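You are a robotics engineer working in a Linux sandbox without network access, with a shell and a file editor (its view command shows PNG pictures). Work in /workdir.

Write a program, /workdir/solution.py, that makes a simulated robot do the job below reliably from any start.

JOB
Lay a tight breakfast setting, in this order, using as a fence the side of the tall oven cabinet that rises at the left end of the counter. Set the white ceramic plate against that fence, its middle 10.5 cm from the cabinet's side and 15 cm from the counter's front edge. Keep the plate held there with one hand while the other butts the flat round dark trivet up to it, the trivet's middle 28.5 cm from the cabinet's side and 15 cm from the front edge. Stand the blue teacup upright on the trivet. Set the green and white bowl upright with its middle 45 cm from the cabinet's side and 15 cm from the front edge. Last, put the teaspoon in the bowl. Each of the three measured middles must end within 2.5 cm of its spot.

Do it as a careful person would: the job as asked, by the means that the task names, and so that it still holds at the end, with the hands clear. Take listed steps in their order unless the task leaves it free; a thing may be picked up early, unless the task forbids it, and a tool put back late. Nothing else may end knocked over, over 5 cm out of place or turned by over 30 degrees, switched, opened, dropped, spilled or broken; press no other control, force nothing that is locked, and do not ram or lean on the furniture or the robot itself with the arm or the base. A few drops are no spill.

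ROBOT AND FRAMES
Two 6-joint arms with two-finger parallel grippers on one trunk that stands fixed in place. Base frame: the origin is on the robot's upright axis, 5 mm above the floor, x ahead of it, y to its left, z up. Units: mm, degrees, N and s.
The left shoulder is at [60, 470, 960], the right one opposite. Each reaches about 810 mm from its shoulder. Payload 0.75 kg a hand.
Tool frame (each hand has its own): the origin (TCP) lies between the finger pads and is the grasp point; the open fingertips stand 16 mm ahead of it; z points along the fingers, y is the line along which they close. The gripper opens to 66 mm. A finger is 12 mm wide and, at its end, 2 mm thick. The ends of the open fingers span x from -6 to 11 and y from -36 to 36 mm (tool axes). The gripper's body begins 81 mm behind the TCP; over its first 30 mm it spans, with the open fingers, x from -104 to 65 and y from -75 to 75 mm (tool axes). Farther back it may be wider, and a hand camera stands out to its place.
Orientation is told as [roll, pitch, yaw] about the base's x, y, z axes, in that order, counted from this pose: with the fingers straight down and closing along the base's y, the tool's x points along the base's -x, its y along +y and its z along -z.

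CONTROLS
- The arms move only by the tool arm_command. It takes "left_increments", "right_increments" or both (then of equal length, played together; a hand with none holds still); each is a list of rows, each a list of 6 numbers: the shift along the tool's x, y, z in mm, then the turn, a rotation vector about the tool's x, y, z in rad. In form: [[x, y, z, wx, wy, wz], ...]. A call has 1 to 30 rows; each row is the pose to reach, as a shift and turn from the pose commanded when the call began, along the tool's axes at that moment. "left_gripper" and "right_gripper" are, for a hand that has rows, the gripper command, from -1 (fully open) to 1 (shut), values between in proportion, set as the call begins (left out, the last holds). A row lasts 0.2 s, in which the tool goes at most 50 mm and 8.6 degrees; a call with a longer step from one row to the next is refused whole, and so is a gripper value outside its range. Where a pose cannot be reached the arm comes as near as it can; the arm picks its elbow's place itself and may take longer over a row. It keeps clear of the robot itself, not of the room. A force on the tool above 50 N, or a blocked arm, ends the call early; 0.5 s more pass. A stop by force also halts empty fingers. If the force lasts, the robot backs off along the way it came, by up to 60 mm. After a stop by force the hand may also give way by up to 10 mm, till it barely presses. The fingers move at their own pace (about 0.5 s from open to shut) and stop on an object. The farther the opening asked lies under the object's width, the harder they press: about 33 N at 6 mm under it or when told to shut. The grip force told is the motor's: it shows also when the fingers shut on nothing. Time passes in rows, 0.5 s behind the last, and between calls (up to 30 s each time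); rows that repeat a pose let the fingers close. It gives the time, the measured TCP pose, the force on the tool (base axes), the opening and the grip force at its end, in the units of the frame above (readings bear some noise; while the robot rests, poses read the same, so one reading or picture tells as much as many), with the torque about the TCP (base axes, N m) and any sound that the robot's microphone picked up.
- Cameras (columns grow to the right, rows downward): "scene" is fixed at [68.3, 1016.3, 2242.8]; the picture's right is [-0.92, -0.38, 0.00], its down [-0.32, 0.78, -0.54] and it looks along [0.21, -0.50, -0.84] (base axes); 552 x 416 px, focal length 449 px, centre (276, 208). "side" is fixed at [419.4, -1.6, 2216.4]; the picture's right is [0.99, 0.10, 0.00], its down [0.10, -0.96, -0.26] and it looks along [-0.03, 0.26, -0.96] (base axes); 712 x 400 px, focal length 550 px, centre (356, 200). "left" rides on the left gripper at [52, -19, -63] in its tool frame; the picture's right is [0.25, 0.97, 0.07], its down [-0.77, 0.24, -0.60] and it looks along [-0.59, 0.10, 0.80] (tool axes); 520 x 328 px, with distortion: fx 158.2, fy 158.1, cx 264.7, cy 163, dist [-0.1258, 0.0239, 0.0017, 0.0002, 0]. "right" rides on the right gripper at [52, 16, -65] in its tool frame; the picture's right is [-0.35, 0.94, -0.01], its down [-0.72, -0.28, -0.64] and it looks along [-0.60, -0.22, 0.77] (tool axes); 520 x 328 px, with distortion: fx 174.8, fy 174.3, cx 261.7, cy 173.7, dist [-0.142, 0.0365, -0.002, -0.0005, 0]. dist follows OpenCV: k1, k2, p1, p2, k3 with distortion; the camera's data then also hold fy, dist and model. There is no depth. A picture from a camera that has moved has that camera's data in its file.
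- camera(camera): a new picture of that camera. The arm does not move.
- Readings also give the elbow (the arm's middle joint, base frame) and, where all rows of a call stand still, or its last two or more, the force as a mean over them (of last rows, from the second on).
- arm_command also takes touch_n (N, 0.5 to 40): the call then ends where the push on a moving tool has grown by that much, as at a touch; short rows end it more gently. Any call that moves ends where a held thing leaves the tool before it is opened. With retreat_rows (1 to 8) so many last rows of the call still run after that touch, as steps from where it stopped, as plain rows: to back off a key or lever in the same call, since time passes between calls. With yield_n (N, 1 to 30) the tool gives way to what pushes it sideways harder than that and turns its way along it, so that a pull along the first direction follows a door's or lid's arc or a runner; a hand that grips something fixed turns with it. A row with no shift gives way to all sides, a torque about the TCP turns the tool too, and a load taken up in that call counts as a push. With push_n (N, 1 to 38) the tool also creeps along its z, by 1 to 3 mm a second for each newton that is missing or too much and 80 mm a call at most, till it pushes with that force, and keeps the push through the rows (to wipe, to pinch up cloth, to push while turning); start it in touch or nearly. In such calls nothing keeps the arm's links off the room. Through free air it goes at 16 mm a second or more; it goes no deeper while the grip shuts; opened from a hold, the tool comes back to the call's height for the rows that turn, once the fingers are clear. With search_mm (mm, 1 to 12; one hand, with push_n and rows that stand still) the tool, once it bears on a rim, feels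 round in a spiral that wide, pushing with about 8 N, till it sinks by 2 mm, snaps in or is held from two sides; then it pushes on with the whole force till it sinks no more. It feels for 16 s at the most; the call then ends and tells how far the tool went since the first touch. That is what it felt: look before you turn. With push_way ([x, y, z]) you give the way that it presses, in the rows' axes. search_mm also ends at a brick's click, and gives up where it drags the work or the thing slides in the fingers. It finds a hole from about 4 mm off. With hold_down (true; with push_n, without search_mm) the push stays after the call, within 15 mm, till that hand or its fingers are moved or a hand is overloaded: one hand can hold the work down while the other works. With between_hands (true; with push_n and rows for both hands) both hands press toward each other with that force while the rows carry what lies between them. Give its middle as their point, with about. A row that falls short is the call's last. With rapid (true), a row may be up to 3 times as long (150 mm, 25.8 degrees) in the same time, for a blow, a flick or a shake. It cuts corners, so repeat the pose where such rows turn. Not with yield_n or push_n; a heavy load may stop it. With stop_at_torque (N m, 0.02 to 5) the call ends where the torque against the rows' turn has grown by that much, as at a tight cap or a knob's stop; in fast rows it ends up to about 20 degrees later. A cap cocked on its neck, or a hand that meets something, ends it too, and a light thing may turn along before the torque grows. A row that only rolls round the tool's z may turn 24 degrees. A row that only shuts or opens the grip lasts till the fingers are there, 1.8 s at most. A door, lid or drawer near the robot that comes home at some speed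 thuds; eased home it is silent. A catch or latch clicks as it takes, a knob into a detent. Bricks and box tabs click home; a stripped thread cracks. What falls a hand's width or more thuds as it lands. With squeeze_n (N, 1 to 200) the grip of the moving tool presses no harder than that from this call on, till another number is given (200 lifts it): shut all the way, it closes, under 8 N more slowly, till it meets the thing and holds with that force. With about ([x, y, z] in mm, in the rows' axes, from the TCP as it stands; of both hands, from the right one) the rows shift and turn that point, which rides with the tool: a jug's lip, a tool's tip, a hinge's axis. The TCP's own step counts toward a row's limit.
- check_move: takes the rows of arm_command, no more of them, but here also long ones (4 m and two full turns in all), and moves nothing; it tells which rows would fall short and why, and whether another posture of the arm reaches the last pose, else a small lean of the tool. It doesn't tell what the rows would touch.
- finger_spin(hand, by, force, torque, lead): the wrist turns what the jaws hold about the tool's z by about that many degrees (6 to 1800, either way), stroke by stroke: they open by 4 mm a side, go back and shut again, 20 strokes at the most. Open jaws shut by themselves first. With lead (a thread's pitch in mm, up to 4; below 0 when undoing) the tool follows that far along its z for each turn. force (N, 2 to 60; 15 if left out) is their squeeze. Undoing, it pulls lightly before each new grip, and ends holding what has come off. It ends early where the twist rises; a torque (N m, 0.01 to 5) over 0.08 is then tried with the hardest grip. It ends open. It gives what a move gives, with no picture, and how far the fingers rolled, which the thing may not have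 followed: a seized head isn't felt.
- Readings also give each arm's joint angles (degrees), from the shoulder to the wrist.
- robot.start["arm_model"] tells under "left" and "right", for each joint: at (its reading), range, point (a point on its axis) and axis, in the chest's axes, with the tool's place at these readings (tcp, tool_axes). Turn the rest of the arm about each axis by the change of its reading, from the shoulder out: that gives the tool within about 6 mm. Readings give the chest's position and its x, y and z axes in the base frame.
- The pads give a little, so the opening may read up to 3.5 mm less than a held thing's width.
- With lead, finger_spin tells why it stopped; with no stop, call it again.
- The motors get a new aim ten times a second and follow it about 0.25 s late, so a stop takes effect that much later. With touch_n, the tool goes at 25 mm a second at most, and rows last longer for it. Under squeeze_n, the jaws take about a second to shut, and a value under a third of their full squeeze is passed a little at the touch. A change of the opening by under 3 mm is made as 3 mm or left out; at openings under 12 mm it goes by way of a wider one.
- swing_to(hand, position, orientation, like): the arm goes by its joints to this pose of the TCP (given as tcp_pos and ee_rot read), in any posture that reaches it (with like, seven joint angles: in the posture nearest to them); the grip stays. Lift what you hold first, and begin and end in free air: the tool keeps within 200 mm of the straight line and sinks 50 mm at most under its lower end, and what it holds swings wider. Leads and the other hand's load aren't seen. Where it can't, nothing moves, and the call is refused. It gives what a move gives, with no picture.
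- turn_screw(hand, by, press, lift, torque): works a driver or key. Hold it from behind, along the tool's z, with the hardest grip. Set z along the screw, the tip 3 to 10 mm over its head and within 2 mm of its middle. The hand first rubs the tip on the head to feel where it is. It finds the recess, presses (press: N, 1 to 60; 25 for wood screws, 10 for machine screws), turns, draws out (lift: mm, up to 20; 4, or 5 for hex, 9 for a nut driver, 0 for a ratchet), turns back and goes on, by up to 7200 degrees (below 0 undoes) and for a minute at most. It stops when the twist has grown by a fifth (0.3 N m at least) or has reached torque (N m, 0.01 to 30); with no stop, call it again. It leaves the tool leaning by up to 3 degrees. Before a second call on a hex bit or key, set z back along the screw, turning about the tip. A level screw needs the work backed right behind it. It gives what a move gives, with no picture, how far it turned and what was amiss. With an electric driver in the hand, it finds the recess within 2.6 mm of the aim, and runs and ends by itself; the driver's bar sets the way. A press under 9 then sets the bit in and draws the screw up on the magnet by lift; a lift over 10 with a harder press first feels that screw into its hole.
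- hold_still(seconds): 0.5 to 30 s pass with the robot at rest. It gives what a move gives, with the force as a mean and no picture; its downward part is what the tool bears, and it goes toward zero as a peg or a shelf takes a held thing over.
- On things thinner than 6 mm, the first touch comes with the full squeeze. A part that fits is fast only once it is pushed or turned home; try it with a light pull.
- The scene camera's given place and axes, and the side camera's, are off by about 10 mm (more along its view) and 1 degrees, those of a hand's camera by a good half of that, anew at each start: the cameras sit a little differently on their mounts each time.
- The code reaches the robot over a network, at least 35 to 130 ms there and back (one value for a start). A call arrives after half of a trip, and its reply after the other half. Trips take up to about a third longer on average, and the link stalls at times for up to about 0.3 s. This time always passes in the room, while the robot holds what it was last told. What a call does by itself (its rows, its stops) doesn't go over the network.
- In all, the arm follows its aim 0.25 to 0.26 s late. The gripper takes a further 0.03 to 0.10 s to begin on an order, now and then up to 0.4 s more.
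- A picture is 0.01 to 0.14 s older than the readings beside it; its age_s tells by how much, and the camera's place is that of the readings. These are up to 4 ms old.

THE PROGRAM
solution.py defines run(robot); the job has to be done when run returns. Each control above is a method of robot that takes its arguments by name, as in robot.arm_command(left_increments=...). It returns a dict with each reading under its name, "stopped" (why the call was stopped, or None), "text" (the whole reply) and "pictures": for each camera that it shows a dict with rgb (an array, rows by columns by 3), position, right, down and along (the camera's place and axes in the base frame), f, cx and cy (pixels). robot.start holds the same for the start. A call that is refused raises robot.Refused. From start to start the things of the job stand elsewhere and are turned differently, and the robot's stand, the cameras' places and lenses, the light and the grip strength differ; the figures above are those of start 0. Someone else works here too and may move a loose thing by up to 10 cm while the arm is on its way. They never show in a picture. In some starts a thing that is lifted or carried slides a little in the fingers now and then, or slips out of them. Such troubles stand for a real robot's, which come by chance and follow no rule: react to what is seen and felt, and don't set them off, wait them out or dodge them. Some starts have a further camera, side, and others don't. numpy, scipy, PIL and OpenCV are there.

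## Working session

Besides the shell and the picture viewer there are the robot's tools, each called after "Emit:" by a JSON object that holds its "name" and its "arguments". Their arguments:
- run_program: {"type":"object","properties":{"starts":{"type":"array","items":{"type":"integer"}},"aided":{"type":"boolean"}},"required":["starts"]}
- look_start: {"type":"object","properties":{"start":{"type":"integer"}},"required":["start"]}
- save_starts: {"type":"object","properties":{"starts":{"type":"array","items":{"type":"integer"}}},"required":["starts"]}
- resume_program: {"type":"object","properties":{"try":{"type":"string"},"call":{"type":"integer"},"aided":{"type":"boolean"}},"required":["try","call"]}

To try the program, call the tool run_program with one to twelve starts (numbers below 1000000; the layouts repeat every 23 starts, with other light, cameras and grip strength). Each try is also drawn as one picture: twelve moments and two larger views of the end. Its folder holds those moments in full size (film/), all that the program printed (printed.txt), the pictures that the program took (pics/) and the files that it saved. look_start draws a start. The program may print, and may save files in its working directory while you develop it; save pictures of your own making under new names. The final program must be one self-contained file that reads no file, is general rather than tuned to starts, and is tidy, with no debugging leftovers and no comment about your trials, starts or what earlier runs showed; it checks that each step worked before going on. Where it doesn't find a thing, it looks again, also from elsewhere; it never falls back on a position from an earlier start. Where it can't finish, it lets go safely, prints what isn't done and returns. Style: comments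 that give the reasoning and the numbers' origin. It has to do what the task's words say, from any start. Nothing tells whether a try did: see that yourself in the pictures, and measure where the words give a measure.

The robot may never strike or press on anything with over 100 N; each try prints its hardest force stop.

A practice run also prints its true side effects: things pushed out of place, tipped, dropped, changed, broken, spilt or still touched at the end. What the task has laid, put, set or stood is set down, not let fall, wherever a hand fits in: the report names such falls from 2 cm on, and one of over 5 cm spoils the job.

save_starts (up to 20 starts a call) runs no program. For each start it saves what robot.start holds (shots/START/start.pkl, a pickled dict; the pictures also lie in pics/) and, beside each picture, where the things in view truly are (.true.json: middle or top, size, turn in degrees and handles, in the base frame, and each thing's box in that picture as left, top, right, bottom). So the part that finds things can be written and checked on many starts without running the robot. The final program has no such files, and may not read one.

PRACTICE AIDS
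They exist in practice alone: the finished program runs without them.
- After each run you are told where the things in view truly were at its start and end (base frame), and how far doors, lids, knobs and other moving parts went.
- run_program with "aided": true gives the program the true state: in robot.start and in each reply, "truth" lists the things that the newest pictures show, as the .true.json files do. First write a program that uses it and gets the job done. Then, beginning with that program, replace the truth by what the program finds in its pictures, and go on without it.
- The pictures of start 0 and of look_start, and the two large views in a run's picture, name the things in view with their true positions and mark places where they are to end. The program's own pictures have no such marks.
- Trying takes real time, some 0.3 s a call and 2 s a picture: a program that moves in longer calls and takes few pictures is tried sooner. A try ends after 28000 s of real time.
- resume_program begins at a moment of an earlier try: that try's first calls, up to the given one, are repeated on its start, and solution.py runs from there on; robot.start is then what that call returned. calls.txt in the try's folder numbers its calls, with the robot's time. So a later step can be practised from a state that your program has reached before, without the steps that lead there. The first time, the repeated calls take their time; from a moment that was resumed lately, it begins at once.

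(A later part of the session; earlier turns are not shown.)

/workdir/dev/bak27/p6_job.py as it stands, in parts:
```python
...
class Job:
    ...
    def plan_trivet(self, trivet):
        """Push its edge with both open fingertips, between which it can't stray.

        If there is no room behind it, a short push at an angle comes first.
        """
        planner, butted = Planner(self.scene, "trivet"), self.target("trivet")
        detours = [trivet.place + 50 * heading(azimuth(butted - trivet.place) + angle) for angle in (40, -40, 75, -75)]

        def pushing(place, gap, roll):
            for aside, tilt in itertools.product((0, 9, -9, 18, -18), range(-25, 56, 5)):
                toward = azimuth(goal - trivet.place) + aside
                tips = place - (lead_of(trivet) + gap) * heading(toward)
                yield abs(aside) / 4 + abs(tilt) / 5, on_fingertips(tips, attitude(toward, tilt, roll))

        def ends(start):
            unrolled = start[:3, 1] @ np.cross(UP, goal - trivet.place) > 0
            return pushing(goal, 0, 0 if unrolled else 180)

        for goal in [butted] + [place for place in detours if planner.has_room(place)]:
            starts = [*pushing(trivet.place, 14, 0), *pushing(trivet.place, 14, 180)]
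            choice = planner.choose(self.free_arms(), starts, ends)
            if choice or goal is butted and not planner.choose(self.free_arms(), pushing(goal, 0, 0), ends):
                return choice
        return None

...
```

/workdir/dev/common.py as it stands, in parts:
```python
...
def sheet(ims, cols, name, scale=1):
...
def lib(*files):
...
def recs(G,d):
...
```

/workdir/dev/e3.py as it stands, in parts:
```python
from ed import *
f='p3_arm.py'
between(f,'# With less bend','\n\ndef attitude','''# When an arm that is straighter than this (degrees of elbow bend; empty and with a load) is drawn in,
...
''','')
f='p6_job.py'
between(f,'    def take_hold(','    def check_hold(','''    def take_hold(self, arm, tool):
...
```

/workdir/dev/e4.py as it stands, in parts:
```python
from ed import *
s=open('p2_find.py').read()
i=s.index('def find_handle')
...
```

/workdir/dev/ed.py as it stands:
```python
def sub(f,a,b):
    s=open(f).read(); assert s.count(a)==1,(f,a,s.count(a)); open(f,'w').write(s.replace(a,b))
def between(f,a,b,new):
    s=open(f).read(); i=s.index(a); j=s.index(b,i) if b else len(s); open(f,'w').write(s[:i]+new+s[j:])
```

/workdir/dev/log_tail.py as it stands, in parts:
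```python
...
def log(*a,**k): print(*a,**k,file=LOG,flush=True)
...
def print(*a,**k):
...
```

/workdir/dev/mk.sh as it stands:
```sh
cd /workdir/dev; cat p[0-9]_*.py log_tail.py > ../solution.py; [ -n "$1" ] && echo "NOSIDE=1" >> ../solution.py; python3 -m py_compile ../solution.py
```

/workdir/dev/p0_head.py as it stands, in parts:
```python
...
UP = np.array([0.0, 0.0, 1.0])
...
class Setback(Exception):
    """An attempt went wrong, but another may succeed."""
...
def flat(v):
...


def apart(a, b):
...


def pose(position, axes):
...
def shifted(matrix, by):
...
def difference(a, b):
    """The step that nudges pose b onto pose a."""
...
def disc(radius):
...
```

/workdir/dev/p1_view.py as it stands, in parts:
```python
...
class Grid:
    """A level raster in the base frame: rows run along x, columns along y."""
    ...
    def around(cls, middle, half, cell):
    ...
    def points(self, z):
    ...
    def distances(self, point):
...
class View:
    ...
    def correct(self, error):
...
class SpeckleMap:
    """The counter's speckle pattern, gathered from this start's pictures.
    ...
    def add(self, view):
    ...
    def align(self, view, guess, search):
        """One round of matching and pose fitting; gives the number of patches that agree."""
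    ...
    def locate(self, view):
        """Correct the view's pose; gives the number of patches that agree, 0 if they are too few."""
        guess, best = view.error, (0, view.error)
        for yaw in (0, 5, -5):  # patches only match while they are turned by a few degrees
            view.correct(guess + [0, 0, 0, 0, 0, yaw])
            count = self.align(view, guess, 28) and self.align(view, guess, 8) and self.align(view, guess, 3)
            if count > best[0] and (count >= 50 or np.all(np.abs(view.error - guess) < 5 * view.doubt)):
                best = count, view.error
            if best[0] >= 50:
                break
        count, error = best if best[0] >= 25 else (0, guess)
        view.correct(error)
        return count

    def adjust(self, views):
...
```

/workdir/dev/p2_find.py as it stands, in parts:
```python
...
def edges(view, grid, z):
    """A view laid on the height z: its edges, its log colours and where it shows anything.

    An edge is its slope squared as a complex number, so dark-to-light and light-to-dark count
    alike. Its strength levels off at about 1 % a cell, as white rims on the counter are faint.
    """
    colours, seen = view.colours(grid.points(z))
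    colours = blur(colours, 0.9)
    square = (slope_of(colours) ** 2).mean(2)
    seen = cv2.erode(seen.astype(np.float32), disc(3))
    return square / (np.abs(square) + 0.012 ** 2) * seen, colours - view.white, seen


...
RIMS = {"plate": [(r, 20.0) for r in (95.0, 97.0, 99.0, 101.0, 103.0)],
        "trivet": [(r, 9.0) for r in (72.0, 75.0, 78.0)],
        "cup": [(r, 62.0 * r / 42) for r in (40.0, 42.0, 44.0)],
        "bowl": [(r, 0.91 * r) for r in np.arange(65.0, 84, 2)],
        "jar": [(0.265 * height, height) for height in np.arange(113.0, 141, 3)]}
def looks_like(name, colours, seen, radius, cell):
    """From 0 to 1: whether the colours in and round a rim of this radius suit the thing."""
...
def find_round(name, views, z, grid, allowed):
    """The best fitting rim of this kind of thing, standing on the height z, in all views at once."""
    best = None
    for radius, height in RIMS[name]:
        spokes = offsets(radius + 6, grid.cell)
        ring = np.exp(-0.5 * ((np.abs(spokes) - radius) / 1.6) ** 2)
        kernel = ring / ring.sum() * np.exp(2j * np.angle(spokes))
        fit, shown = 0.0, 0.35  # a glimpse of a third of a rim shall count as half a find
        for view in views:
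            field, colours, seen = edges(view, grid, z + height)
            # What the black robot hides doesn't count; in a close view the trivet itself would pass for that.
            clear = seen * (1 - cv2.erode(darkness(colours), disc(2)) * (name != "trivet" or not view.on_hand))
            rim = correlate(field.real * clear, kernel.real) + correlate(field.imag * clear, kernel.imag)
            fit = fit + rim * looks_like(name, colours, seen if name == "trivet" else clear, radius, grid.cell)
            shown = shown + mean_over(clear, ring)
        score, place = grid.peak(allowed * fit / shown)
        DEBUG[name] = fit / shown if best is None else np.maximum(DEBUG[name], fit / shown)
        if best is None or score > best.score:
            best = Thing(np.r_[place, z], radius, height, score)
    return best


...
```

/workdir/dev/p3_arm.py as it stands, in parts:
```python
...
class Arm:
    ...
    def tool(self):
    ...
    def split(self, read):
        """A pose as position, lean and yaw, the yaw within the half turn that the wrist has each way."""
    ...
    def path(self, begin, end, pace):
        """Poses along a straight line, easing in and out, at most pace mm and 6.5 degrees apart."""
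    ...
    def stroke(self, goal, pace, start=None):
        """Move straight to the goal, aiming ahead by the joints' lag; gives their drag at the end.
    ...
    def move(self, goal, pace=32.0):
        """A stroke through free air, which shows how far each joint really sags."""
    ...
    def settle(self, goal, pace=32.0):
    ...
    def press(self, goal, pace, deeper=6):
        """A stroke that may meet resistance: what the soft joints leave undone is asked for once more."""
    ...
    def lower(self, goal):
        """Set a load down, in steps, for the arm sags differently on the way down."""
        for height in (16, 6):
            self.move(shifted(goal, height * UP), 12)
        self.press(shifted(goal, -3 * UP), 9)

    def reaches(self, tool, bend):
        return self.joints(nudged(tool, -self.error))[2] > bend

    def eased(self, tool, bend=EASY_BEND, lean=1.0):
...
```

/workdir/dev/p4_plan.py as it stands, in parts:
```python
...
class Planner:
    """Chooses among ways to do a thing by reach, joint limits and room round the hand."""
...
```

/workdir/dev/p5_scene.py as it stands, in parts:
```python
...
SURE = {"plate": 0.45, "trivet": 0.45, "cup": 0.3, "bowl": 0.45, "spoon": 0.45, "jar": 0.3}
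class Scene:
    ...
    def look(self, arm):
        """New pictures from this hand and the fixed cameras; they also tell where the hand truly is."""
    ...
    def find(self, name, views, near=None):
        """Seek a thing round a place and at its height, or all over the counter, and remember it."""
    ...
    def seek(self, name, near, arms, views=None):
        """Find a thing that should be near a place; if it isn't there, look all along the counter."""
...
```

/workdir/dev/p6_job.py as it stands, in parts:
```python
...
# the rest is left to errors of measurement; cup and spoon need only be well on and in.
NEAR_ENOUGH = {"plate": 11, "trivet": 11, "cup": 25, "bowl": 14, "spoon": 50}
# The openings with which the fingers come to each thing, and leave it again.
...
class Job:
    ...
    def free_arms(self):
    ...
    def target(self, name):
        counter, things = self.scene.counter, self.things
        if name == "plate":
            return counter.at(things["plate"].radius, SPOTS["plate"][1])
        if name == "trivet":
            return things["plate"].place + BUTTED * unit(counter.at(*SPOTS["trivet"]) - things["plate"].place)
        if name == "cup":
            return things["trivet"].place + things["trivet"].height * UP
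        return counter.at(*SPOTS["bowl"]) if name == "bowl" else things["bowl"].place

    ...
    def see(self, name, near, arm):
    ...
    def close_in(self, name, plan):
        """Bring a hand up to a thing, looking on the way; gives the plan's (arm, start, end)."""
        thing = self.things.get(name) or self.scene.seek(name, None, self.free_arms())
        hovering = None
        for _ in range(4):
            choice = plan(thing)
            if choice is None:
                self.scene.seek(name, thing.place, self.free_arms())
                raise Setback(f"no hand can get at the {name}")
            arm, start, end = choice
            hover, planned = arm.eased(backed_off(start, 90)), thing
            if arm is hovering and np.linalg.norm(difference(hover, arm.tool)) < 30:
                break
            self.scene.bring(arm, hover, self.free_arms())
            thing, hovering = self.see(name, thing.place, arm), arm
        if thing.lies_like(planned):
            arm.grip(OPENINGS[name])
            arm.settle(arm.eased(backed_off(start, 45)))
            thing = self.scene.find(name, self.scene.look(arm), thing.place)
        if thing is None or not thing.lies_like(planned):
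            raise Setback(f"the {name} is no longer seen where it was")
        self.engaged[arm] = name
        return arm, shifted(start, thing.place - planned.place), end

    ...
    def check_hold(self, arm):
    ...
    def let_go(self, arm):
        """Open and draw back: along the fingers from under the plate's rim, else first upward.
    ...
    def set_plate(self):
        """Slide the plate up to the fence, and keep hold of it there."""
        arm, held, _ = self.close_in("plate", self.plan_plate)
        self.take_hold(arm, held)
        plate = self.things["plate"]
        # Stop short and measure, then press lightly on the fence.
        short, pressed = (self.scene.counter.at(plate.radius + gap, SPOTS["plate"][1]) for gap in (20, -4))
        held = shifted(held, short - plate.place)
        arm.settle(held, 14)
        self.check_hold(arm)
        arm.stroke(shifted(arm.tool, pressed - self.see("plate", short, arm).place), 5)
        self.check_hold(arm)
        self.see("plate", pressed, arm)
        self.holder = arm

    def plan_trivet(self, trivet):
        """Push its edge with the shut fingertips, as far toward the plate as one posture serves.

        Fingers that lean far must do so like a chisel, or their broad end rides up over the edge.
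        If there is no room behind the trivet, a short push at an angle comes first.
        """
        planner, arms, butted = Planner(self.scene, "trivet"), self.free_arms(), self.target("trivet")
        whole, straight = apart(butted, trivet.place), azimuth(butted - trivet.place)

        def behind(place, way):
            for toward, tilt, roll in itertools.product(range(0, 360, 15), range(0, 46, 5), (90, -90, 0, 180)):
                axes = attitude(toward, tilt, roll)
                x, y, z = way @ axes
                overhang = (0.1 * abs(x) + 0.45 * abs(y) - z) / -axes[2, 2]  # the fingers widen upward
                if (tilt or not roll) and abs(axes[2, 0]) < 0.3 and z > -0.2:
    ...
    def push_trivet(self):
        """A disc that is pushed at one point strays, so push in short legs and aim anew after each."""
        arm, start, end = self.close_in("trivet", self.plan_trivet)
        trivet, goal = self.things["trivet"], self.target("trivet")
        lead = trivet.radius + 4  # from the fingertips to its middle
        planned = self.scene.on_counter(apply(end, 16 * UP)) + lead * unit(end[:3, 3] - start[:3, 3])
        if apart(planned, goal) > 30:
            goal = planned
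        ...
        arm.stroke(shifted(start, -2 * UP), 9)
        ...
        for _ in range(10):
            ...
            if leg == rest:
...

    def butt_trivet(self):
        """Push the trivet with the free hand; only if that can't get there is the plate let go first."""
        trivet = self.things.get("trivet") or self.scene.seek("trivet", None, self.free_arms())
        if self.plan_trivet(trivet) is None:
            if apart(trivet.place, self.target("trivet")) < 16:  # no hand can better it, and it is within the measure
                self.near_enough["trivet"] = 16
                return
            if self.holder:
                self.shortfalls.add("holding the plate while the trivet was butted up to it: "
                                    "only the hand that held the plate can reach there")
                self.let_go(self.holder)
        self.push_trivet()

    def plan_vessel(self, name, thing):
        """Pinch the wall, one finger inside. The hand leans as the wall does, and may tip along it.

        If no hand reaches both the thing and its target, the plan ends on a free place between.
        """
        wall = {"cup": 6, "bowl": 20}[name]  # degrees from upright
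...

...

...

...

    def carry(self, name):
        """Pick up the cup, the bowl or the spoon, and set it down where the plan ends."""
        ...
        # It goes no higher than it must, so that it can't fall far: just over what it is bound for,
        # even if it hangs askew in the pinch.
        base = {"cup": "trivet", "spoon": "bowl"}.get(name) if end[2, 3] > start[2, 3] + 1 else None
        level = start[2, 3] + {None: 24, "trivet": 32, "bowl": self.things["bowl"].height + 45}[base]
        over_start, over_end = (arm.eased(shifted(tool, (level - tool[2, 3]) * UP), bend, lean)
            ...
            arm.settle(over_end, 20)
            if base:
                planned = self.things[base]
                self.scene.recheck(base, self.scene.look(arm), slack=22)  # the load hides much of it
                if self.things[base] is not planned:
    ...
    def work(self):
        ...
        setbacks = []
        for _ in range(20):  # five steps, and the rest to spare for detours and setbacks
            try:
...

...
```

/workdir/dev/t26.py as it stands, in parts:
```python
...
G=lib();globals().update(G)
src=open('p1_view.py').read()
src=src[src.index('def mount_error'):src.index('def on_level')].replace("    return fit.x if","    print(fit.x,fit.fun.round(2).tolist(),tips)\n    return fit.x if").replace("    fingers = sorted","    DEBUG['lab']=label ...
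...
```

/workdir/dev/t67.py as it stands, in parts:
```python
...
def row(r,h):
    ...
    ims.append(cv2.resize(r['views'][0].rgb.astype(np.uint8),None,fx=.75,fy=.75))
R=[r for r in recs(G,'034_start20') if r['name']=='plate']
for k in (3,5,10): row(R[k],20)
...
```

```bash
cd /workdir/dev; cat > t73.py <<'E'
from common import *
import os,sys,time
G=lib();globals().update(G)
for d in sys.argv[1:]:
    R=recs(G,d);M=SpeckleMap(R[0]['z'])
    for v in R[0]['views']: M.add(v)
    last={};seen=set()
    for k,r in enumerate(R[6:]):
        v=r['views'][0];key=v.given.tobytes()
        if key in seen: continue
        seen.add(key)
        if v.name in last and np.allclose(last[v.name],v.error):
            g=v.error.copy();out=[]
            for e in [0*g,g/2]+[g/2+np.r_[0,0,0,s*5*np.eye(3)[a]] for a in range(3) for s in(1,-1)]:
                v.correct(e);n=M.align(v,g,28) and M.align(v,g,8) and M.align(v,g,3);out.append((n,v.error))
            print(d,k,r['name'],[o[0] for o in out],g,max(out,key=lambda o:o[0])[1]);v.correct(g)
        else: M.add(v)
        last[v.name]=v.error.copy()
E
python3 t73.py 034_start0 034_start20 034_start5 034_start21 034_start11 033_start13 033_start6| cut -c1-150
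```

```text
034_start0 2 plate [0, 13, 13, 0, 13, 11, 0, 11] [ 4.1 -7.6 13.7  2.4 -3.  -2.5] [-33.4   9.1   6.8   1.5  -1.5  -1.6]
034_start0 22 bowl [55, 11, 160, 25, 14, 161, 161, 18] [-7.3 -0.1 -5.8  3.9  1.7  0.3] [-1.  -1.   7.1 -0.5 -4.2 -1.1]
034_start0 23 bowl [32, 22, 27, 42, 20, 126, 14, 35] [-7.3 -0.1 -5.8  3.9  1.7  0.3] [-1.7 -2.3  8.  -0.3 -4.1 -1.5]
034_start0 24 bowl [155, 19, 155, 27, 0, 156, 0, 31] [-7.3 -0.1 -5.8  3.9  1.7  0.3] [-0.8 -1.   7.2 -0.5 -4.2 -1.1]
034_start0 25 bowl [139, 16, 26, 37, 23, 139, 0, 112] [-7.3 -0.1 -5.8  3.9  1.7  0.3] [-1.6 -2.   8.2 -0.4 -4.  -1.5]
034_start0 26 bowl [167, 21, 165, 67, 0, 167, 0, 166] [-7.3 -0.1 -5.8  3.9  1.7  0.3] [-0.9 -1.1  7.  -0.5 -4.3 -1.1]
034_start0 27 bowl [26, 30, 111, 27, 22, 138, 15, 10] [-7.3 -0.1 -5.8  3.9  1.7  0.3] [-1.8 -2.3  7.8 -0.3 -4.1 -1.5]
034_start0 28 bowl [22, 19, 158, 74, 0, 159, 0, 0] [-7.3 -0.1 -5.8  3.9  1.7  0.3] [-1.  -0.7  7.5 -0.5 -4.2 -1.2]
034_start0 29 bowl [23, 27, 30, 20, 0, 134, 45, 22] [-7.3 -0.1 -5.8  3.9  1.7  0.3] [-1.8 -2.2  8.2 -0.3 -4.1 -1.5]
034_start0 30 bowl [185, 24, 157, 28, 23, 187, 0, 28] [-7.3 -0.1 -5.8  3.9  1.7  0.3] [-1.  -1.3  7.  -0.5 -4.2 -1. ]
034_start0 31 bowl [33, 30, 67, 34, 9, 126, 0, 39] [-7.3 -0.1 -5.8  3.9  1.7  0.3] [-1.7 -1.8  8.2 -0.4 -4.1 -1.5]
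034_start20 2 plate [15, 10, 12, 12, 13, 10, 12, 11] [  6.7  10.8 -11.8   1.1   6.4   3.3] [ 1.3 14.  -7.8  1.2  7.   0.5]
034_start20 3 plate [19, 18, 15, 19, 10, 20, 18, 20] [  6.7  10.8 -11.8   1.1   6.4   3.3] [  1.1  17.  -10.2  -0.2   6.5   4.1]
034_start5 2 plate [0, 0, 0, 0, 0, 0, 0, 0] [ 2.  -3.6  0.7  0.5 -1.1  0.3] [ 0. -0.  0.  0. -0.  0.]
034_start21 2 plate [0, 0, 0, 0, 0, 0, 0, 0] [-1.9 10.5 -7.5 -1.4  2.5  1.8] [-0.  0. -0. -0.  0.  0.]
034_start21 3 plate [0, 0, 0, 0, 0, 0, 0, 0] [-1.9 10.5 -7.5 -1.4  2.5  1.8] [-0.  0. -0. -0.  0.  0.]
034_start21 14 plate [0, 0, 0, 0, 18, 0, 0, 0] [-1.9 11.8 -5.4 -3.   2.3  2.2] [-2.2 12.4 -6.1 -2.7  4.4  6.2]
034_start21 16 plate [0, 0, 0, 0, 15, 0, 0, 0] [-1.9 11.8 -5.4 -3.   2.3  2.2] [-2.  12.4 -5.5 -2.7  2.8  3.6]
034_start21 19 plate [0, 0, 0, 10, 23, 0, 10, 9] [-3.3 11.4 -8.3 -2.4  0.2  1.4] [-2.7 12.2 -5.7 -1.4  2.7  3. ]
034_start21 20 plate [0, 0, 0, 0, 31, 0, 0, 0] [-3.3 11.4 -8.3 -2.4  0.2  1.4] [-3.9 11.9 -2.9 -1.3  3.4  2.8]
034_start21 23 plate [0, 0, 0, 14, 0, 0, 0, 0] [-2.4 10.8 -6.9 -2.3  1.2  2.2] [ 0.9 11.8 25.2 -3.6 13.7 12.8]
034_start21 24 plate [0, 0, 0, 31, 41, 0, 38, 0] [-2.4 10.8 -6.9 -2.3  1.2  2.2] [-1.7 12.9 -2.4 -0.2  4.9  3.7]
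034_start11 6 plate [0, 0, 0, 0, 0, 0, 0, 0] [-0.2  5.9 -4.6 -0.3  2.2  1.3] [-0.  0. -0. -0.  0.  0.]
034_start11 7 plate [0, 0, 0, 0, 0, 0, 0, 0] [-0.2  5.9 -4.6 -0.3  2.2  1.3] [-0.  0. -0. -0.  0.  0.]
033_start13 4 plate [0, 0, 0, 0, 0, 0, 0, 0] [-3.1 -8.8  5.1  2.1 -2.7 -4.2] [-0. -0.  0.  0. -0. -0.]
033_start13 5 plate [0, 0, 0, 0, 0, 0, 0, 0] [-3.1 -8.8  5.1  2.1 -2.7 -4.2] [-0. -0.  0.  0. -0. -0.]
033_start6 2 plate [0, 0, 0, 0, 0, 0, 0, 0] [-1.8  2.6 -4.7  3.5  0.3 -0.7] [-0.  0. -0.  0.  0. -0.]
033_start6 3 plate [0, 0, 0, 0, 0, 0, 0, 0] [-1.8  2.6 -4.7  3.5  0.3 -0.7] [-0.  0. -0.  0.  0. -0.]
```

```bash
cd /workdir; grep "find plate\|grip l (0" runs/034_start21/log.txt | tr -s ' '| cut -c1-110 | head -34; grep -m3 "plan" runs/034_start21/log.txt | sed 's/array//g' | tr -s ' '; cd dev; python3 - <<'E'
s=open('t67.py').read()
s=s[:s.index("R=[r for")]+'''R=[r for r in recs(G,'034_start21') if r['name']=='plate']
for k in (3,4,14): row(R[k],20)
R=[r for r in recs(G,'034_start11') if r['name']=='plate']
for k in (8,): row(R[k],20)
sheet([i for k,i in enumerate(ims) if k%4!=2],6,'/tmp/a.png',0.8)
'''
open('t67.py','w').write(s)
E
python3 t67.py
```

```text
 find plate OK 0.63 r99.0 [298. 150. 0.] TRUE [300. 150.] z[ 0. 20.] tilt 0 yaw -90.0
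 find plate OK 0.89 r101.0 [297. 151. 0.] TRUE [300. 150.] z[ 0. 20.] tilt 0 yaw -90.0
 find plate OK 0.76 r101.0 [297. 152. 0.] TRUE [300. 150.] z[ 0. 20.] tilt 0 yaw -90.0
 #60 grip l (0,) {'squeeze': 32} 4.6 [322. 53. 24.] 
 find plate OK 0.68 r95.0 [128. 140. 0.] TRUE [127. 147.] z[ 0. 20.] tilt 0 yaw -91.0
 find plate OK 0.57 r95.0 [ 95. 144. 0.] TRUE [ 96. 157.] z[-2. 23.] tilt 1 yaw -92.0
 find plate OK 0.97 r99.0 [ 91. 159. 0.] TRUE [ 96. 157.] z[-2. 24.] tilt 1 yaw -92.0
 find plate OK 0.89 r99.0 [ 95. 157. 0.] TRUE [ 96. 157.] z[ 0. 20.] tilt 0 yaw -92.0
 find plate OK 0.82 r99.0 [ 94. 158. 0.] TRUE [ 96. 157.] z[ 0. 20.] tilt 0 yaw -92.0
 find plate OK 0.73 r97.0 [ 94. 154. 0.] TRUE [ 96. 157.] z[ 0. 20.] tilt 0 yaw -92.0
 #130 grip l (0,) {'squeeze': 32} 3.2 [94. 53. 26.] 
 find plate NO 0.28 r103.0 [116. 151. 0.] TRUE [117. 153.] z[-2. 27.] tilt 3 yaw -91.0
 find plate OK 0.73 r101.0 [108. 163. 0.] TRUE [117. 153.] z[-3. 27.] tilt 3 yaw -91.0
 find plate OK 0.59 r95.0 [105. 134. 0.] TRUE [104. 141.] z[ 0. 20.] tilt 0 yaw -92.0
 find plate OK 0.81 r101.0 [102. 142. 0.] TRUE [104. 141.] z[ 0. 20.] tilt 0 yaw -92.0
 find plate OK 0.58 r99.0 [103. 140. 0.] TRUE [104. 141.] z[ 0. 20.] tilt 0 yaw -92.0
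 #163 grip l (0,) {'squeeze': 32} 3.8 [103. 38. 24.] 
 find plate OK 0.45 r103.0 [124. 167. 0.] TRUE [116. 151.] z[ 0. 20.] tilt 0 yaw -89.0
 find plate OK 0.51 r101.0 [ 95. 136. 0.] TRUE [ 94. 134.] z[-1. 23.] tilt 1 yaw -92.0
 find plate OK 0.82 r99.0 [ 93. 134. 0.] TRUE [ 94. 134.] z[ 0. 20.] tilt 0 yaw -92.0
 find plate OK 0.73 r103.0 [ 93. 139. 0.] TRUE [ 94. 134.] z[ 0. 20.] tilt 0 yaw -92.0
 #190 grip l (0,) {'squeeze': 32} 4.5 [91. 38. 24.] 
 find plate OK 0.50 r99.0 [125. 146. 0.] TRUE [126. 148.] z[-1. 22.] tilt 1 yaw -92.0
 find plate OK 0.52 r95.0 [100. 147. 0.] TRUE [100. 153.] z[-2. 25.] tilt 2 yaw -92.0
 find plate OK 0.75 r95.0 [ 99. 157. 0.] TRUE [100. 153.] z[-2. 25.] tilt 2 yaw -92.0
 find plate OK 0.86 r99.0 [ 98. 153. 0.] TRUE [ 99. 153.] z[ 0. 20.] tilt 0 yaw -92.0
 plan 23 left (([325., 51., 22.]), ([ 12., -43., 0., -75.])) (([126., 51., 22.]), ([ 12., -43., 0., -75.]))
 plan 13 left (([324., 50., 22.]), ([ 12., -43., 0., -75.])) (([128., 49., 22.]), ([ 12., -43., 0., -75.]))
 plan 20 right (([356., 123., 13.]), ([ 17., -30., 0., 120.])) (([356., 123., 13.]), ([ 17., -30., 0., 120.]))
```

View /tmp/a.png

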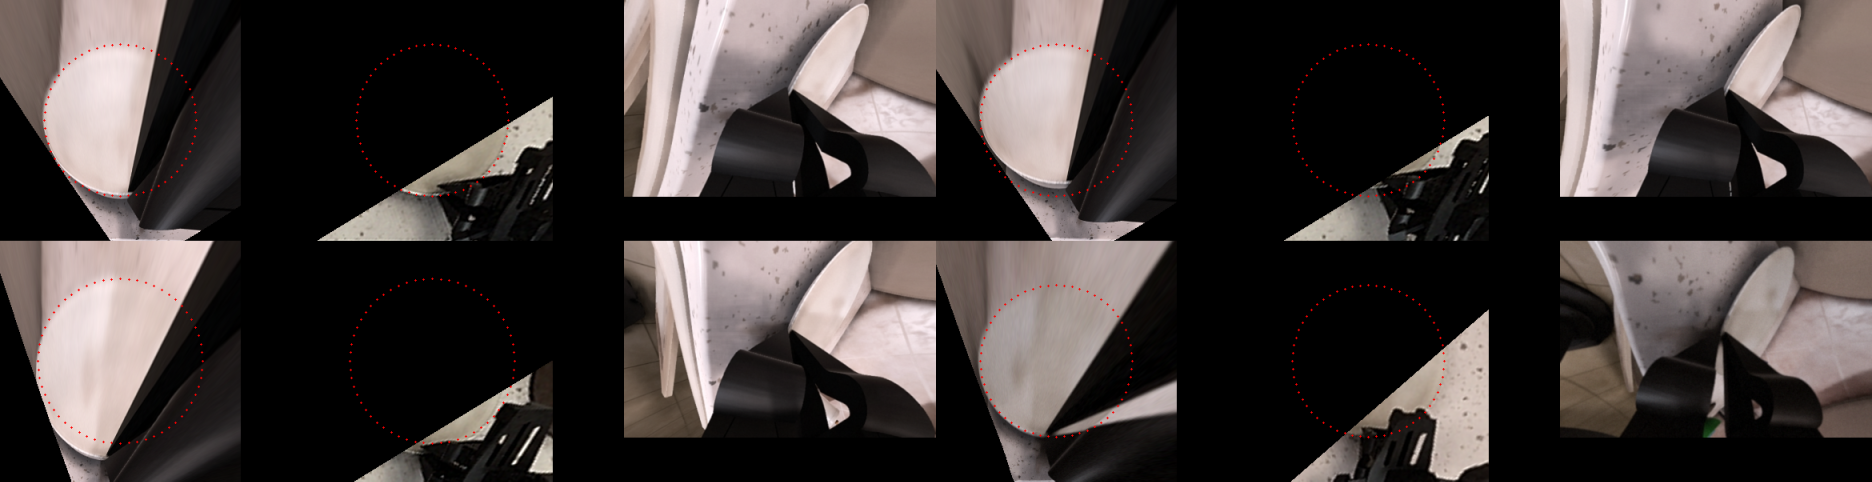

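```bash
cd /workdir/dev; cat > t74.py <<'E'
import glob,re
for f in sorted(glob.glob('/workdir/runs/02[5-9]_*/log.txt')+glob.glob('/workdir/runs/03*/log.txt')):
    L=open(f).read().split('\n')
    for i,l in enumerate(L):
        if 'find trivet' in l and 'HELD' in l:
            j=max(k for k in range(i) if 'squeeze' in L[k]);p=max(k for k in range(j) if ' plan ' in L[k])
            nums=lambda s:[float(x) for x in re.findall(r'-?\d+\.?\d*',s)]
            pl=nums(L[p]);tilt=(pl[4]**2+pl[5]**2)**.5
            g=nums(L[j].split('}')[1])
            mv=[x for x in L[j+1:i] if ' mv ' in x][-1]
            z=nums(mv.split('miss')[0])[-1]+nums(mv.split('miss')[1])[2];o=nums(mv.split(' o ')[1])[0]
            h=nums(l.split('HELD')[1])
            low=[nums(x.split('miss')[1])[2] for x in L[i+1:i+5] if ' mv ' in x][:3]
            print(f.split('/')[3][1:].replace('start',''),f'lean {tilt:.0f} gz {g[3]:.0f} o {g[0]} {o} drop {z-g[3]-((h[2]+h[3])/2-31):.0f} tilt {h[4]:.0f}',*[round(x) for x in low])
E
python3 t74.py | sort -k3 -n | paste - - 
```

```text
34_14 lean 21 gz 55 o 2.8 2.8 drop -1 tilt 2 1 0 3	29_12 lean 30 gz 57 o 3.9 3.4 drop -1 tilt 3 -2 -1 4
34_0 lean 35 gz 55 o 4.2 4.2 drop 7 tilt 5 2 0 4	25_8 lean 40 gz 55 o 5.3 5.0 drop 0 tilt 3 4 0 5
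29_8 lean 40 gz 55 o 5.6 5.6 drop 1 tilt 2 2 -1 4	31_8 lean 40 gz 58 o 5.3 5.3 drop 2 tilt 2 -2 1 7
33_3 lean 40 gz 56 o 5.2 4.9 drop 1 tilt 3 1 1 6	26_7 lean 41 gz 56 o 5.2 5.2 drop 0 tilt 0 0 0 4
34_5 lean 45 gz 57 o 7.4 6.3 drop 6 tilt 7 -1 2 6	29_2 lean 46 gz 53 o 6.6 6.6 drop -2 tilt 1 1 -2 2
29_7 lean 46 gz 55 o 3.8 3.8 drop -2 tilt 4 0 -1 4	31_7 lean 46 gz 55 o 5.2 4.9 drop -3 tilt 4 0 -1 3
33_4 lean 46 gz 56 o 6.4 6.1 drop 2 tilt 2 2 -2 7	34_22 lean 46 gz 55 o 6.1 6.1 drop 0 tilt 1 -1 -1 4
26_30 lean 50 gz 55 o 6.3 6.2 drop -3 tilt 3 0 -1 3	31_2 lean 50 gz 56 o 5.5 5.5 drop -3 tilt 2 1 -1 4
34_11 lean 50 gz 54 o 7.0 6.7 drop 0 tilt 0 1 0 4	25_19 lean 51 gz 56 o 6.1 6.1 drop 2 tilt 12 1 0 6
33_19 lean 51 gz 57 o 6.1 6.1 drop -0 tilt 2 -1 -3 6	34_15 lean 51 gz 58 o 6.8 6.5 drop -2 tilt 4 1 -2 3
25_10 lean 55 gz 55 o 6.8 6.8 drop 3 tilt 1 0 -2 6	25_6 lean 55 gz 55 o 8.5 8.2 drop -0 tilt 1 2 1 3
28_21 lean 55 gz 55 o 7.0 6.7 drop -3 tilt 6 0 -4 3	29_6 lean 55 gz 55 o 8.2 8.2 drop -1 tilt 1 3 0 2
33_10 lean 55 gz 56 o 6.8 6.5 drop 3 tilt 1 -3 0 4	33_15 lean 55 gz 57 o 8.4 7.6 drop -3 tilt 5 0 -2 5
33_6 lean 55 gz 57 o 6.8 6.1 drop 0 tilt 5 2 2 8	34_21 lean 55 gz 57 o 6.9 6.7 drop -5 tilt 5 1 -2 2
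25_13 lean 60 gz 57 o 6.8 6.6 drop -4 tilt 21 1 -1 4	25_20 lean 60 gz 57 o 7.2 6.5 drop 5 tilt 17 0 0 9
25_9 lean 60 gz 60 o 6.5 5.5 drop -2 tilt 22 4 3 9	26_13 lean 60 gz 58 o 6.3 6.0 drop -5 tilt 25 0 2 3
26_21 lean 60 gz 56 o 8.6 5.1 drop -4 tilt 20 2 -1 7	26_32 lean 60 gz 57 o 8.1 7.8 drop 6 tilt 19 3 2 11
26_9 lean 60 gz 56 o 7.7 3.5 drop 2 tilt 31 0 -2 6	27_13 lean 60 gz 57 o 7.3 4.3 drop -8 tilt 27 -1 0 5
27_21 lean 60 gz 56 o 8.3 8.0 drop -3 tilt 14 1 -4 5	27_32 lean 60 gz 58 o 9.1 8.8 drop 6 tilt 13 -2 2 11
27_9 lean 60 gz 60 o 6.5 4.5 drop -4 tilt 35 -2 2 9	28_32 lean 60 gz 58 o 7.8 7.5 drop -7 tilt 6 2 2 6
28_9 lean 60 gz 59 o 5.3 3.6 drop 2 tilt 13 1 -1 3	29_13 lean 60 gz 57 o 6.6 6.3 drop -2 tilt 6 0 8 6
29_9 lean 60 gz 58 o 3.6 3.5 drop 5 tilt 16 -1 0 8	31_18 lean 60 gz 58 o 8.8 7.8 drop 0 tilt 4 0 -2 7
31_32 lean 60 gz 58 o 8.6 8.6 drop -4 tilt 3 -2 -6 3	31_9 lean 60 gz 59 o 6.2 3.2 drop -10 tilt 18 0 3 8
33_13 lean 60 gz 58 o 6.1 6.0 drop -4 tilt 6 0 -2 7	34_20 lean 60 gz 57 o 8.7 1.9 drop 22 tilt 7 3 10
25_1 lean 62 gz 55 o 4.6 4.3 drop -10 tilt 33 4 -5 4	29_1 lean 62 gz 52 o 7.9 7.2 drop -4 tilt 14 3 0 -1
```

```bash
cd /workdir/dev; mkdir -p bak34; cp p[0-9]_*.py bak34/; python3 - <<'E'
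from ed import *
between('p1_view.py','''        guess, best = view.error, (0, view.error)''','''        count, error = best if''','''        guess, best = view.error, (0, view.error)
        # Patches only match while the view is within a few degrees, and an arm's error changes with its posture.
        turns = [sign * 5 * np.eye(6)[axis] for axis in (5, 4, 3) for sign in (1, -1)]
        for number, first in enumerate([guess, *(guess + turns[:2]), *(guess / 2 + turns), np.zeros(6)]):
            view.correct(first)
            count = self.align(view, guess, 28) and self.align(view, guess, 8) and self.align(view, guess, 3)
            plausible = number < 3 and np.all(np.abs(view.error - guess) < 5 * view.doubt)
            if count > best[0] and (count >= 50 or plausible):
                best = count, view.error
            if best[0] >= (50 if number < 3 else 100):
                break
''')
sub('p2_find.py','''    seen = cv2.erode(seen.astype(np.float32), disc(3))
    return square / (np.abs(square) + 0.012 ** 2) * seen, colours - view.white, seen''','''    sight = view.pose[:3, 3] - grid.points(z)
    steep = np.clip(2 * sight[..., 2] / np.linalg.norm(sight, axis=2), 0, 1)  # under 30 degrees, errors grow fast
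    weight = cv2.erode(seen.astype(np.float32), disc(3)) * steep ** 2
    return square / (np.abs(square) + 0.012 ** 2), colours - view.white, weight''')
sub('p2_find.py','its log colours and where it shows anything.','its log colours and a weight for each cell.')
between('p3_arm.py','''        for height in (16, 6):''','''        self.press(shifted(goal, -3''','''        for height in (16, 6):
            sag = self.sag
            self.move(shifted(goal, height * UP), 12)
            if self.tool[2, 3] > goal[2, 3] + height + 6:  # it has slid down in the fingers and stands already
                self.sag = sag
                return
''')
f='p6_job.py'
sub(f,'"plate": 11, "trivet": 11','"plate": 14, "trivet": 11')
sub(f,'''        thing = self.things.get(name) or self.scene.seek(name, None, self.free_arms())
        hovering = None
''','''        thing, hovering = self.things[name], None
''')
between(f,'''        plate = self.things["plate"]
        # Stop short''','''    def plan_trivet''','''        right, back = self.scene.counter.right, self.scene.counter.back
        origin, touching = self.things["plate"].place, self.target("plate")
        # It swivels in the pinch on the way: stop short, measure the rest, and go 8 mm more to press it on.
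        short = touching + np.clip((origin - touching) @ right, 0, 20) * right
        arm.settle(shifted(held, short - origin), 14)
        self.check_hold(arm)
        plate = self.scene.find("plate", self.scene.look(arm), short)
        rest = touching - (plate.place if plate else short)
        # How far back the plate is, the arm knows better than a camera that is so low over it.
        arm.stroke(shifted(arm.tool, rest - 0.6 * (rest @ back) * back - 8 * right), 5)
        self.check_hold(arm)
        plate = self.see("plate", touching, arm)
        plate.place -= 0.6 * ((plate.place - touching) @ back) * back
        self.holder = arm

''')
sub(f,'def plan_trivet(self, trivet):','def plan_trivet(self, trivet, arms):')
sub(f,'planner, arms, butted = Planner(self.scene, "trivet"), self.free_arms(), self.target("trivet")','planner, butted = Planner(self.scene, "trivet"), self.target("trivet")')
sub(f,'self.close_in("trivet", self.plan_trivet)','self.close_in("trivet", lambda thing: self.plan_trivet(thing, self.free_arms()))')
between(f,'''    def butt_trivet''','''    def plan_vessel''','''    def butt_trivet(self):
        """The left hand holds the plate and the right one pushes, unless that can't get there."""
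        trivet = self.things["trivet"]
        if self.plan_trivet(trivet, [self.right]):
            if self.holder:
                self.push_trivet()
            else:
                self.set_plate()
        elif apart(trivet.place, self.target("trivet")) < 16:  # it can't be bettered, and is within the measure
            self.near_enough["trivet"] = 16
        else:
            self.shortfalls.add("holding the plate while the trivet was butted up to it: "
                                "only the hand that held the plate can reach there")
            if self.holder:
                self.let_go(self.holder)
            self.push_trivet()

''')
sub(f,'{None: 24, "trivet": 32,','{None: 24, "trivet": 40,')
sub(f,'even if it hangs askew in the pinch.','even if it hangs askew or has slid down in the pinch.')
between(f,'''            if base:
                planned''','''            self.check_hold(arm)
        except''','''            if base:
                self.check_unmoved(base, arm)
''')
sub(f,'''    def carry(self, name):''','''    def check_unmoved(self, name, arm):
        """Look past the load at what it is bound for; as much is hidden, a glimpse has to do."""
        planned = self.things[name]
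        seen = self.scene.find(name, self.scene.look(arm), planned.place) or self.scene.glimpses[-1]
        if apart(seen.place, planned.place) > 22:
            del self.things[name]
            raise Setback(f"the {name} is no longer seen where it was")
        self.things[name] = planned

    def carry(self, name):''')
sub(f,'''        if name == "plate":
            self.set_plate()
        elif''','''        if name not in self.things:
            self.scene.seek(name, None, self.free_arms())
        elif name == "plate":
            self.set_plate()
        elif''')
sub(f,'for _ in range(20):  # five','for _ in range(25):  # five')
E
grep -n 'things\["bowl"\]' p6_job.py; python3 - <<'E'
import glob,re,numpy as np
nums=lambda s:[float(x) for x in re.findall(r'-?\d+\.?\d*',s)]
for tag,n in (('(36,)',5),('(30,)',4)):
  X=[]
  for f in sorted(glob.glob('/workdir/runs/029_*/log.txt')+glob.glob('/workdir/runs/03*/log.txt')):
    L=[l for l in open(f).read().split('\n') if ' mv ' in l or ' grip ' in l]
    G=[i for i,l in enumerate(L) if ' grip ' in l]
    for a,b in zip(G,G[1:]):
        if 'squeeze' in L[a] and tag in L[b]:
            M=[(nums(x.split('miss')[0])[-1],nums(x.split('miss')[1])[2]) for x in L[a+1:b]]
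            for p,q in zip(M,M[1:]):
                if abs(p[0]-q[0]-10)<0.6: X.append((p[1],q[1]));break
  print(tag,len(X),np.sort(X,0)[[0,len(X)//2,-4,-3,-2,-1]].T)
E
```

```text
42:        return counter.at(*SPOTS["bowl"]) if name == "bowl" else things["bowl"].place
259:        bowl, planner, starts = self.things["bowl"], Planner(self.scene, "spoon"), []
307:        level = start[2, 3] + {None: 24, "trivet": 40, "bowl": self.things["bowl"].height + 45}[base]
(36,) 28 [[-1.9  0.5  1.5  1.5  1.7  2.9]
 [-5.5 -0.4  0.9  1.4  2.3  5.9]]
(30,) 32 [[-3.4  0.   3.2  3.2  3.3  3.6]
 [-5.7  0.5  2.2  2.2  3.3  4.6]]
```

```bash
cd /workdir/dev; python3 - <<'E'
from ed import *
sub('p6_job.py','''{None: 24, "trivet": 40, "bowl": self.things["bowl"].height + 45}[base]''','''(self.things[base].height + {"trivet": 31, "bowl": 45}[base] if base else 24)''')
E
grep -n "edges(" p*.py; cat > t75.py <<'E'
from common import *
import os
G=lib();O=lib(*sorted(glob.glob('bak34/p*.py')));globals().update(G)
rows=[]
for d in sorted(glob.glob('/workdir/runs/03[34]_*')):
    d=os.path.basename(d)
    for k,r in enumerate(recs(G,d)):
        n=r['name']
        if n=='spoon' or r['found']['score']<SURE[n] or (d=='034_start20' and k>30): continue
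        c=r['found']['place'];g=Grid.around(c,250,2.0);row=[]
        for L in (O,G):
            t=L['find_round'](n,r['views'],c[2],g,1.0*(g.distances(c)<15))
            row+=[t.score,(L['DEBUG'][n]*(g.distances(c)>22)*(g.distances(c)<130)).max()]
        rows.append((n,r['near'] is None,*row,apart(t.place,c)))
np.set_printoptions(precision=2)
for n in RIMS:
  for gl in (1,0):
    X=np.array([r[2:] for r in rows if r[0]==n and r[1]==gl])
    if len(X): print(n,gl,len(X),'true',*np.percentile(X[:,[0,2]],[0,10,50],axis=0).T,'false',*np.percentile(X[:,[1,3]],[50,100],axis=0).T,'shift',np.percentile(X[:,4],[90,100]))
E
python3 t75.py
```

```text
p2_find.py:47:def edges(view, grid, z):
p2_find.py:151:            field, colours, seen = edges(view, grid, z + height)
plate 1 16 true [0.63 0.64 0.69] [0.63 0.64 0.69] false [0.34 0.42] [0.35 0.42] shift [0.14 0.15]
plate 0 124 true [0.3  0.44 0.59] [0.21 0.38 0.59] false [0.32 0.45] [0.34 0.53] shift [ 2.09 13.59]
trivet 1 16 true [0.64 0.72 0.8 ] [0.64 0.72 0.8 ] false [0.3  0.39] [0.3  0.39] shift [0.64 4.03]
trivet 0 157 true [0.31 0.48 0.69] [0.31 0.48 0.68] false [0.3  0.45] [0.31 0.45] shift [3.44 7.61]
cup 1 16 true [0.36 0.53 0.58] [0.38 0.55 0.59] false [0.21 0.26] [0.2  0.27] shift [0.27 0.39]
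cup 0 59 true [0.25 0.43 0.55] [0.23 0.37 0.54] false [0.27 0.42] [0.25 0.4 ] shift [ 1.23 13.52]
bowl 1 16 true [0.73 0.73 0.75] [0.72 0.73 0.74] false [0.33 0.47] [0.33 0.45] shift [0.26 0.34]
bowl 0 74 true [0.35 0.5  0.65] [0.35 0.51 0.65] false [0.31 0.44] [0.31 0.44] shift [0.4  3.11]
jar 1 16 true [0.37 0.48 0.58] [0.14 0.24 0.39] false [0.35 0.44] [0.28 0.37] shift [4.81 7.96]
```

```bash
cd /workdir/dev; python3 - <<'E'
from ed import *
sub('p2_find.py','looks_like(name, colours, seen if name == "trivet" else clear, radius','looks_like(name, colours, (seen if name == "trivet" else clear) > 0.02, radius')
f='p6_job.py'
between(f,'''        right, back = self.scene.counter.right''','''    def plan_trivet''','''        place, touching, right = self.things["plate"].place, self.target("plate"), self.scene.counter.right
        # It swivels in the pinch on the way: stop short, measure the rest, and go 8 mm more to press it on.
        short = touching + np.clip((place - touching) @ right, 0, 20) * right
        arm.settle(shifted(held, short - place), 14)
        place = self.follow_plate(arm, held)
        held = arm.tool
        arm.stroke(shifted(held, touching - 8 * right - place), 5)
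        self.follow_plate(arm, held)
        self.holder = arm

    def follow_plate(self, arm, held):
        """Where the plate has got to since the hand held it in that pose.

        From so low, the camera may miss it, and tells less well than the arm how far back it is.
        """
        self.check_hold(arm)
        place, back = self.things["plate"].place + flat(difference(arm.tool, held)), self.scene.counter.back
        seen = self.scene.find("plate", self.scene.look(arm), place)
        if seen:
            place = seen.place - 0.6 * ((seen.place - place) @ back) * back
        self.things["plate"].place = place
        return place

''')
E
python3 t75.py; sh mk.sh 1
```

```text
plate 1 16 true [0.63 0.64 0.69] [0.63 0.64 0.69] false [0.34 0.42] [0.35 0.42] shift [0.14 0.15]
plate 0 124 true [0.3  0.44 0.59] [0.21 0.38 0.59] false [0.32 0.45] [0.34 0.53] shift [ 2.09 13.59]
trivet 1 16 true [0.64 0.72 0.8 ] [0.64 0.72 0.8 ] false [0.3  0.39] [0.3  0.39] shift [0.64 4.03]
trivet 0 157 true [0.31 0.48 0.69] [0.31 0.48 0.68] false [0.3  0.45] [0.31 0.45] shift [3.45 7.61]
cup 1 16 true [0.36 0.53 0.58] [0.38 0.54 0.58] false [0.21 0.26] [0.21 0.27] shift [0.28 0.39]
cup 0 59 true [0.25 0.43 0.55] [0.22 0.37 0.52] false [0.27 0.42] [0.25 0.37] shift [ 1.45 13.52]
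bowl 1 16 true [0.73 0.73 0.75] [0.72 0.73 0.74] false [0.33 0.47] [0.33 0.45] shift [0.26 0.34]
bowl 0 74 true [0.35 0.5  0.65] [0.35 0.51 0.65] false [0.31 0.44] [0.31 0.44] shift [0.4  3.11]
jar 1 16 true [0.37 0.48 0.58] [0.29 0.44 0.59] false [0.35 0.44] [0.34 0.38] shift [2.29 3.82]
```

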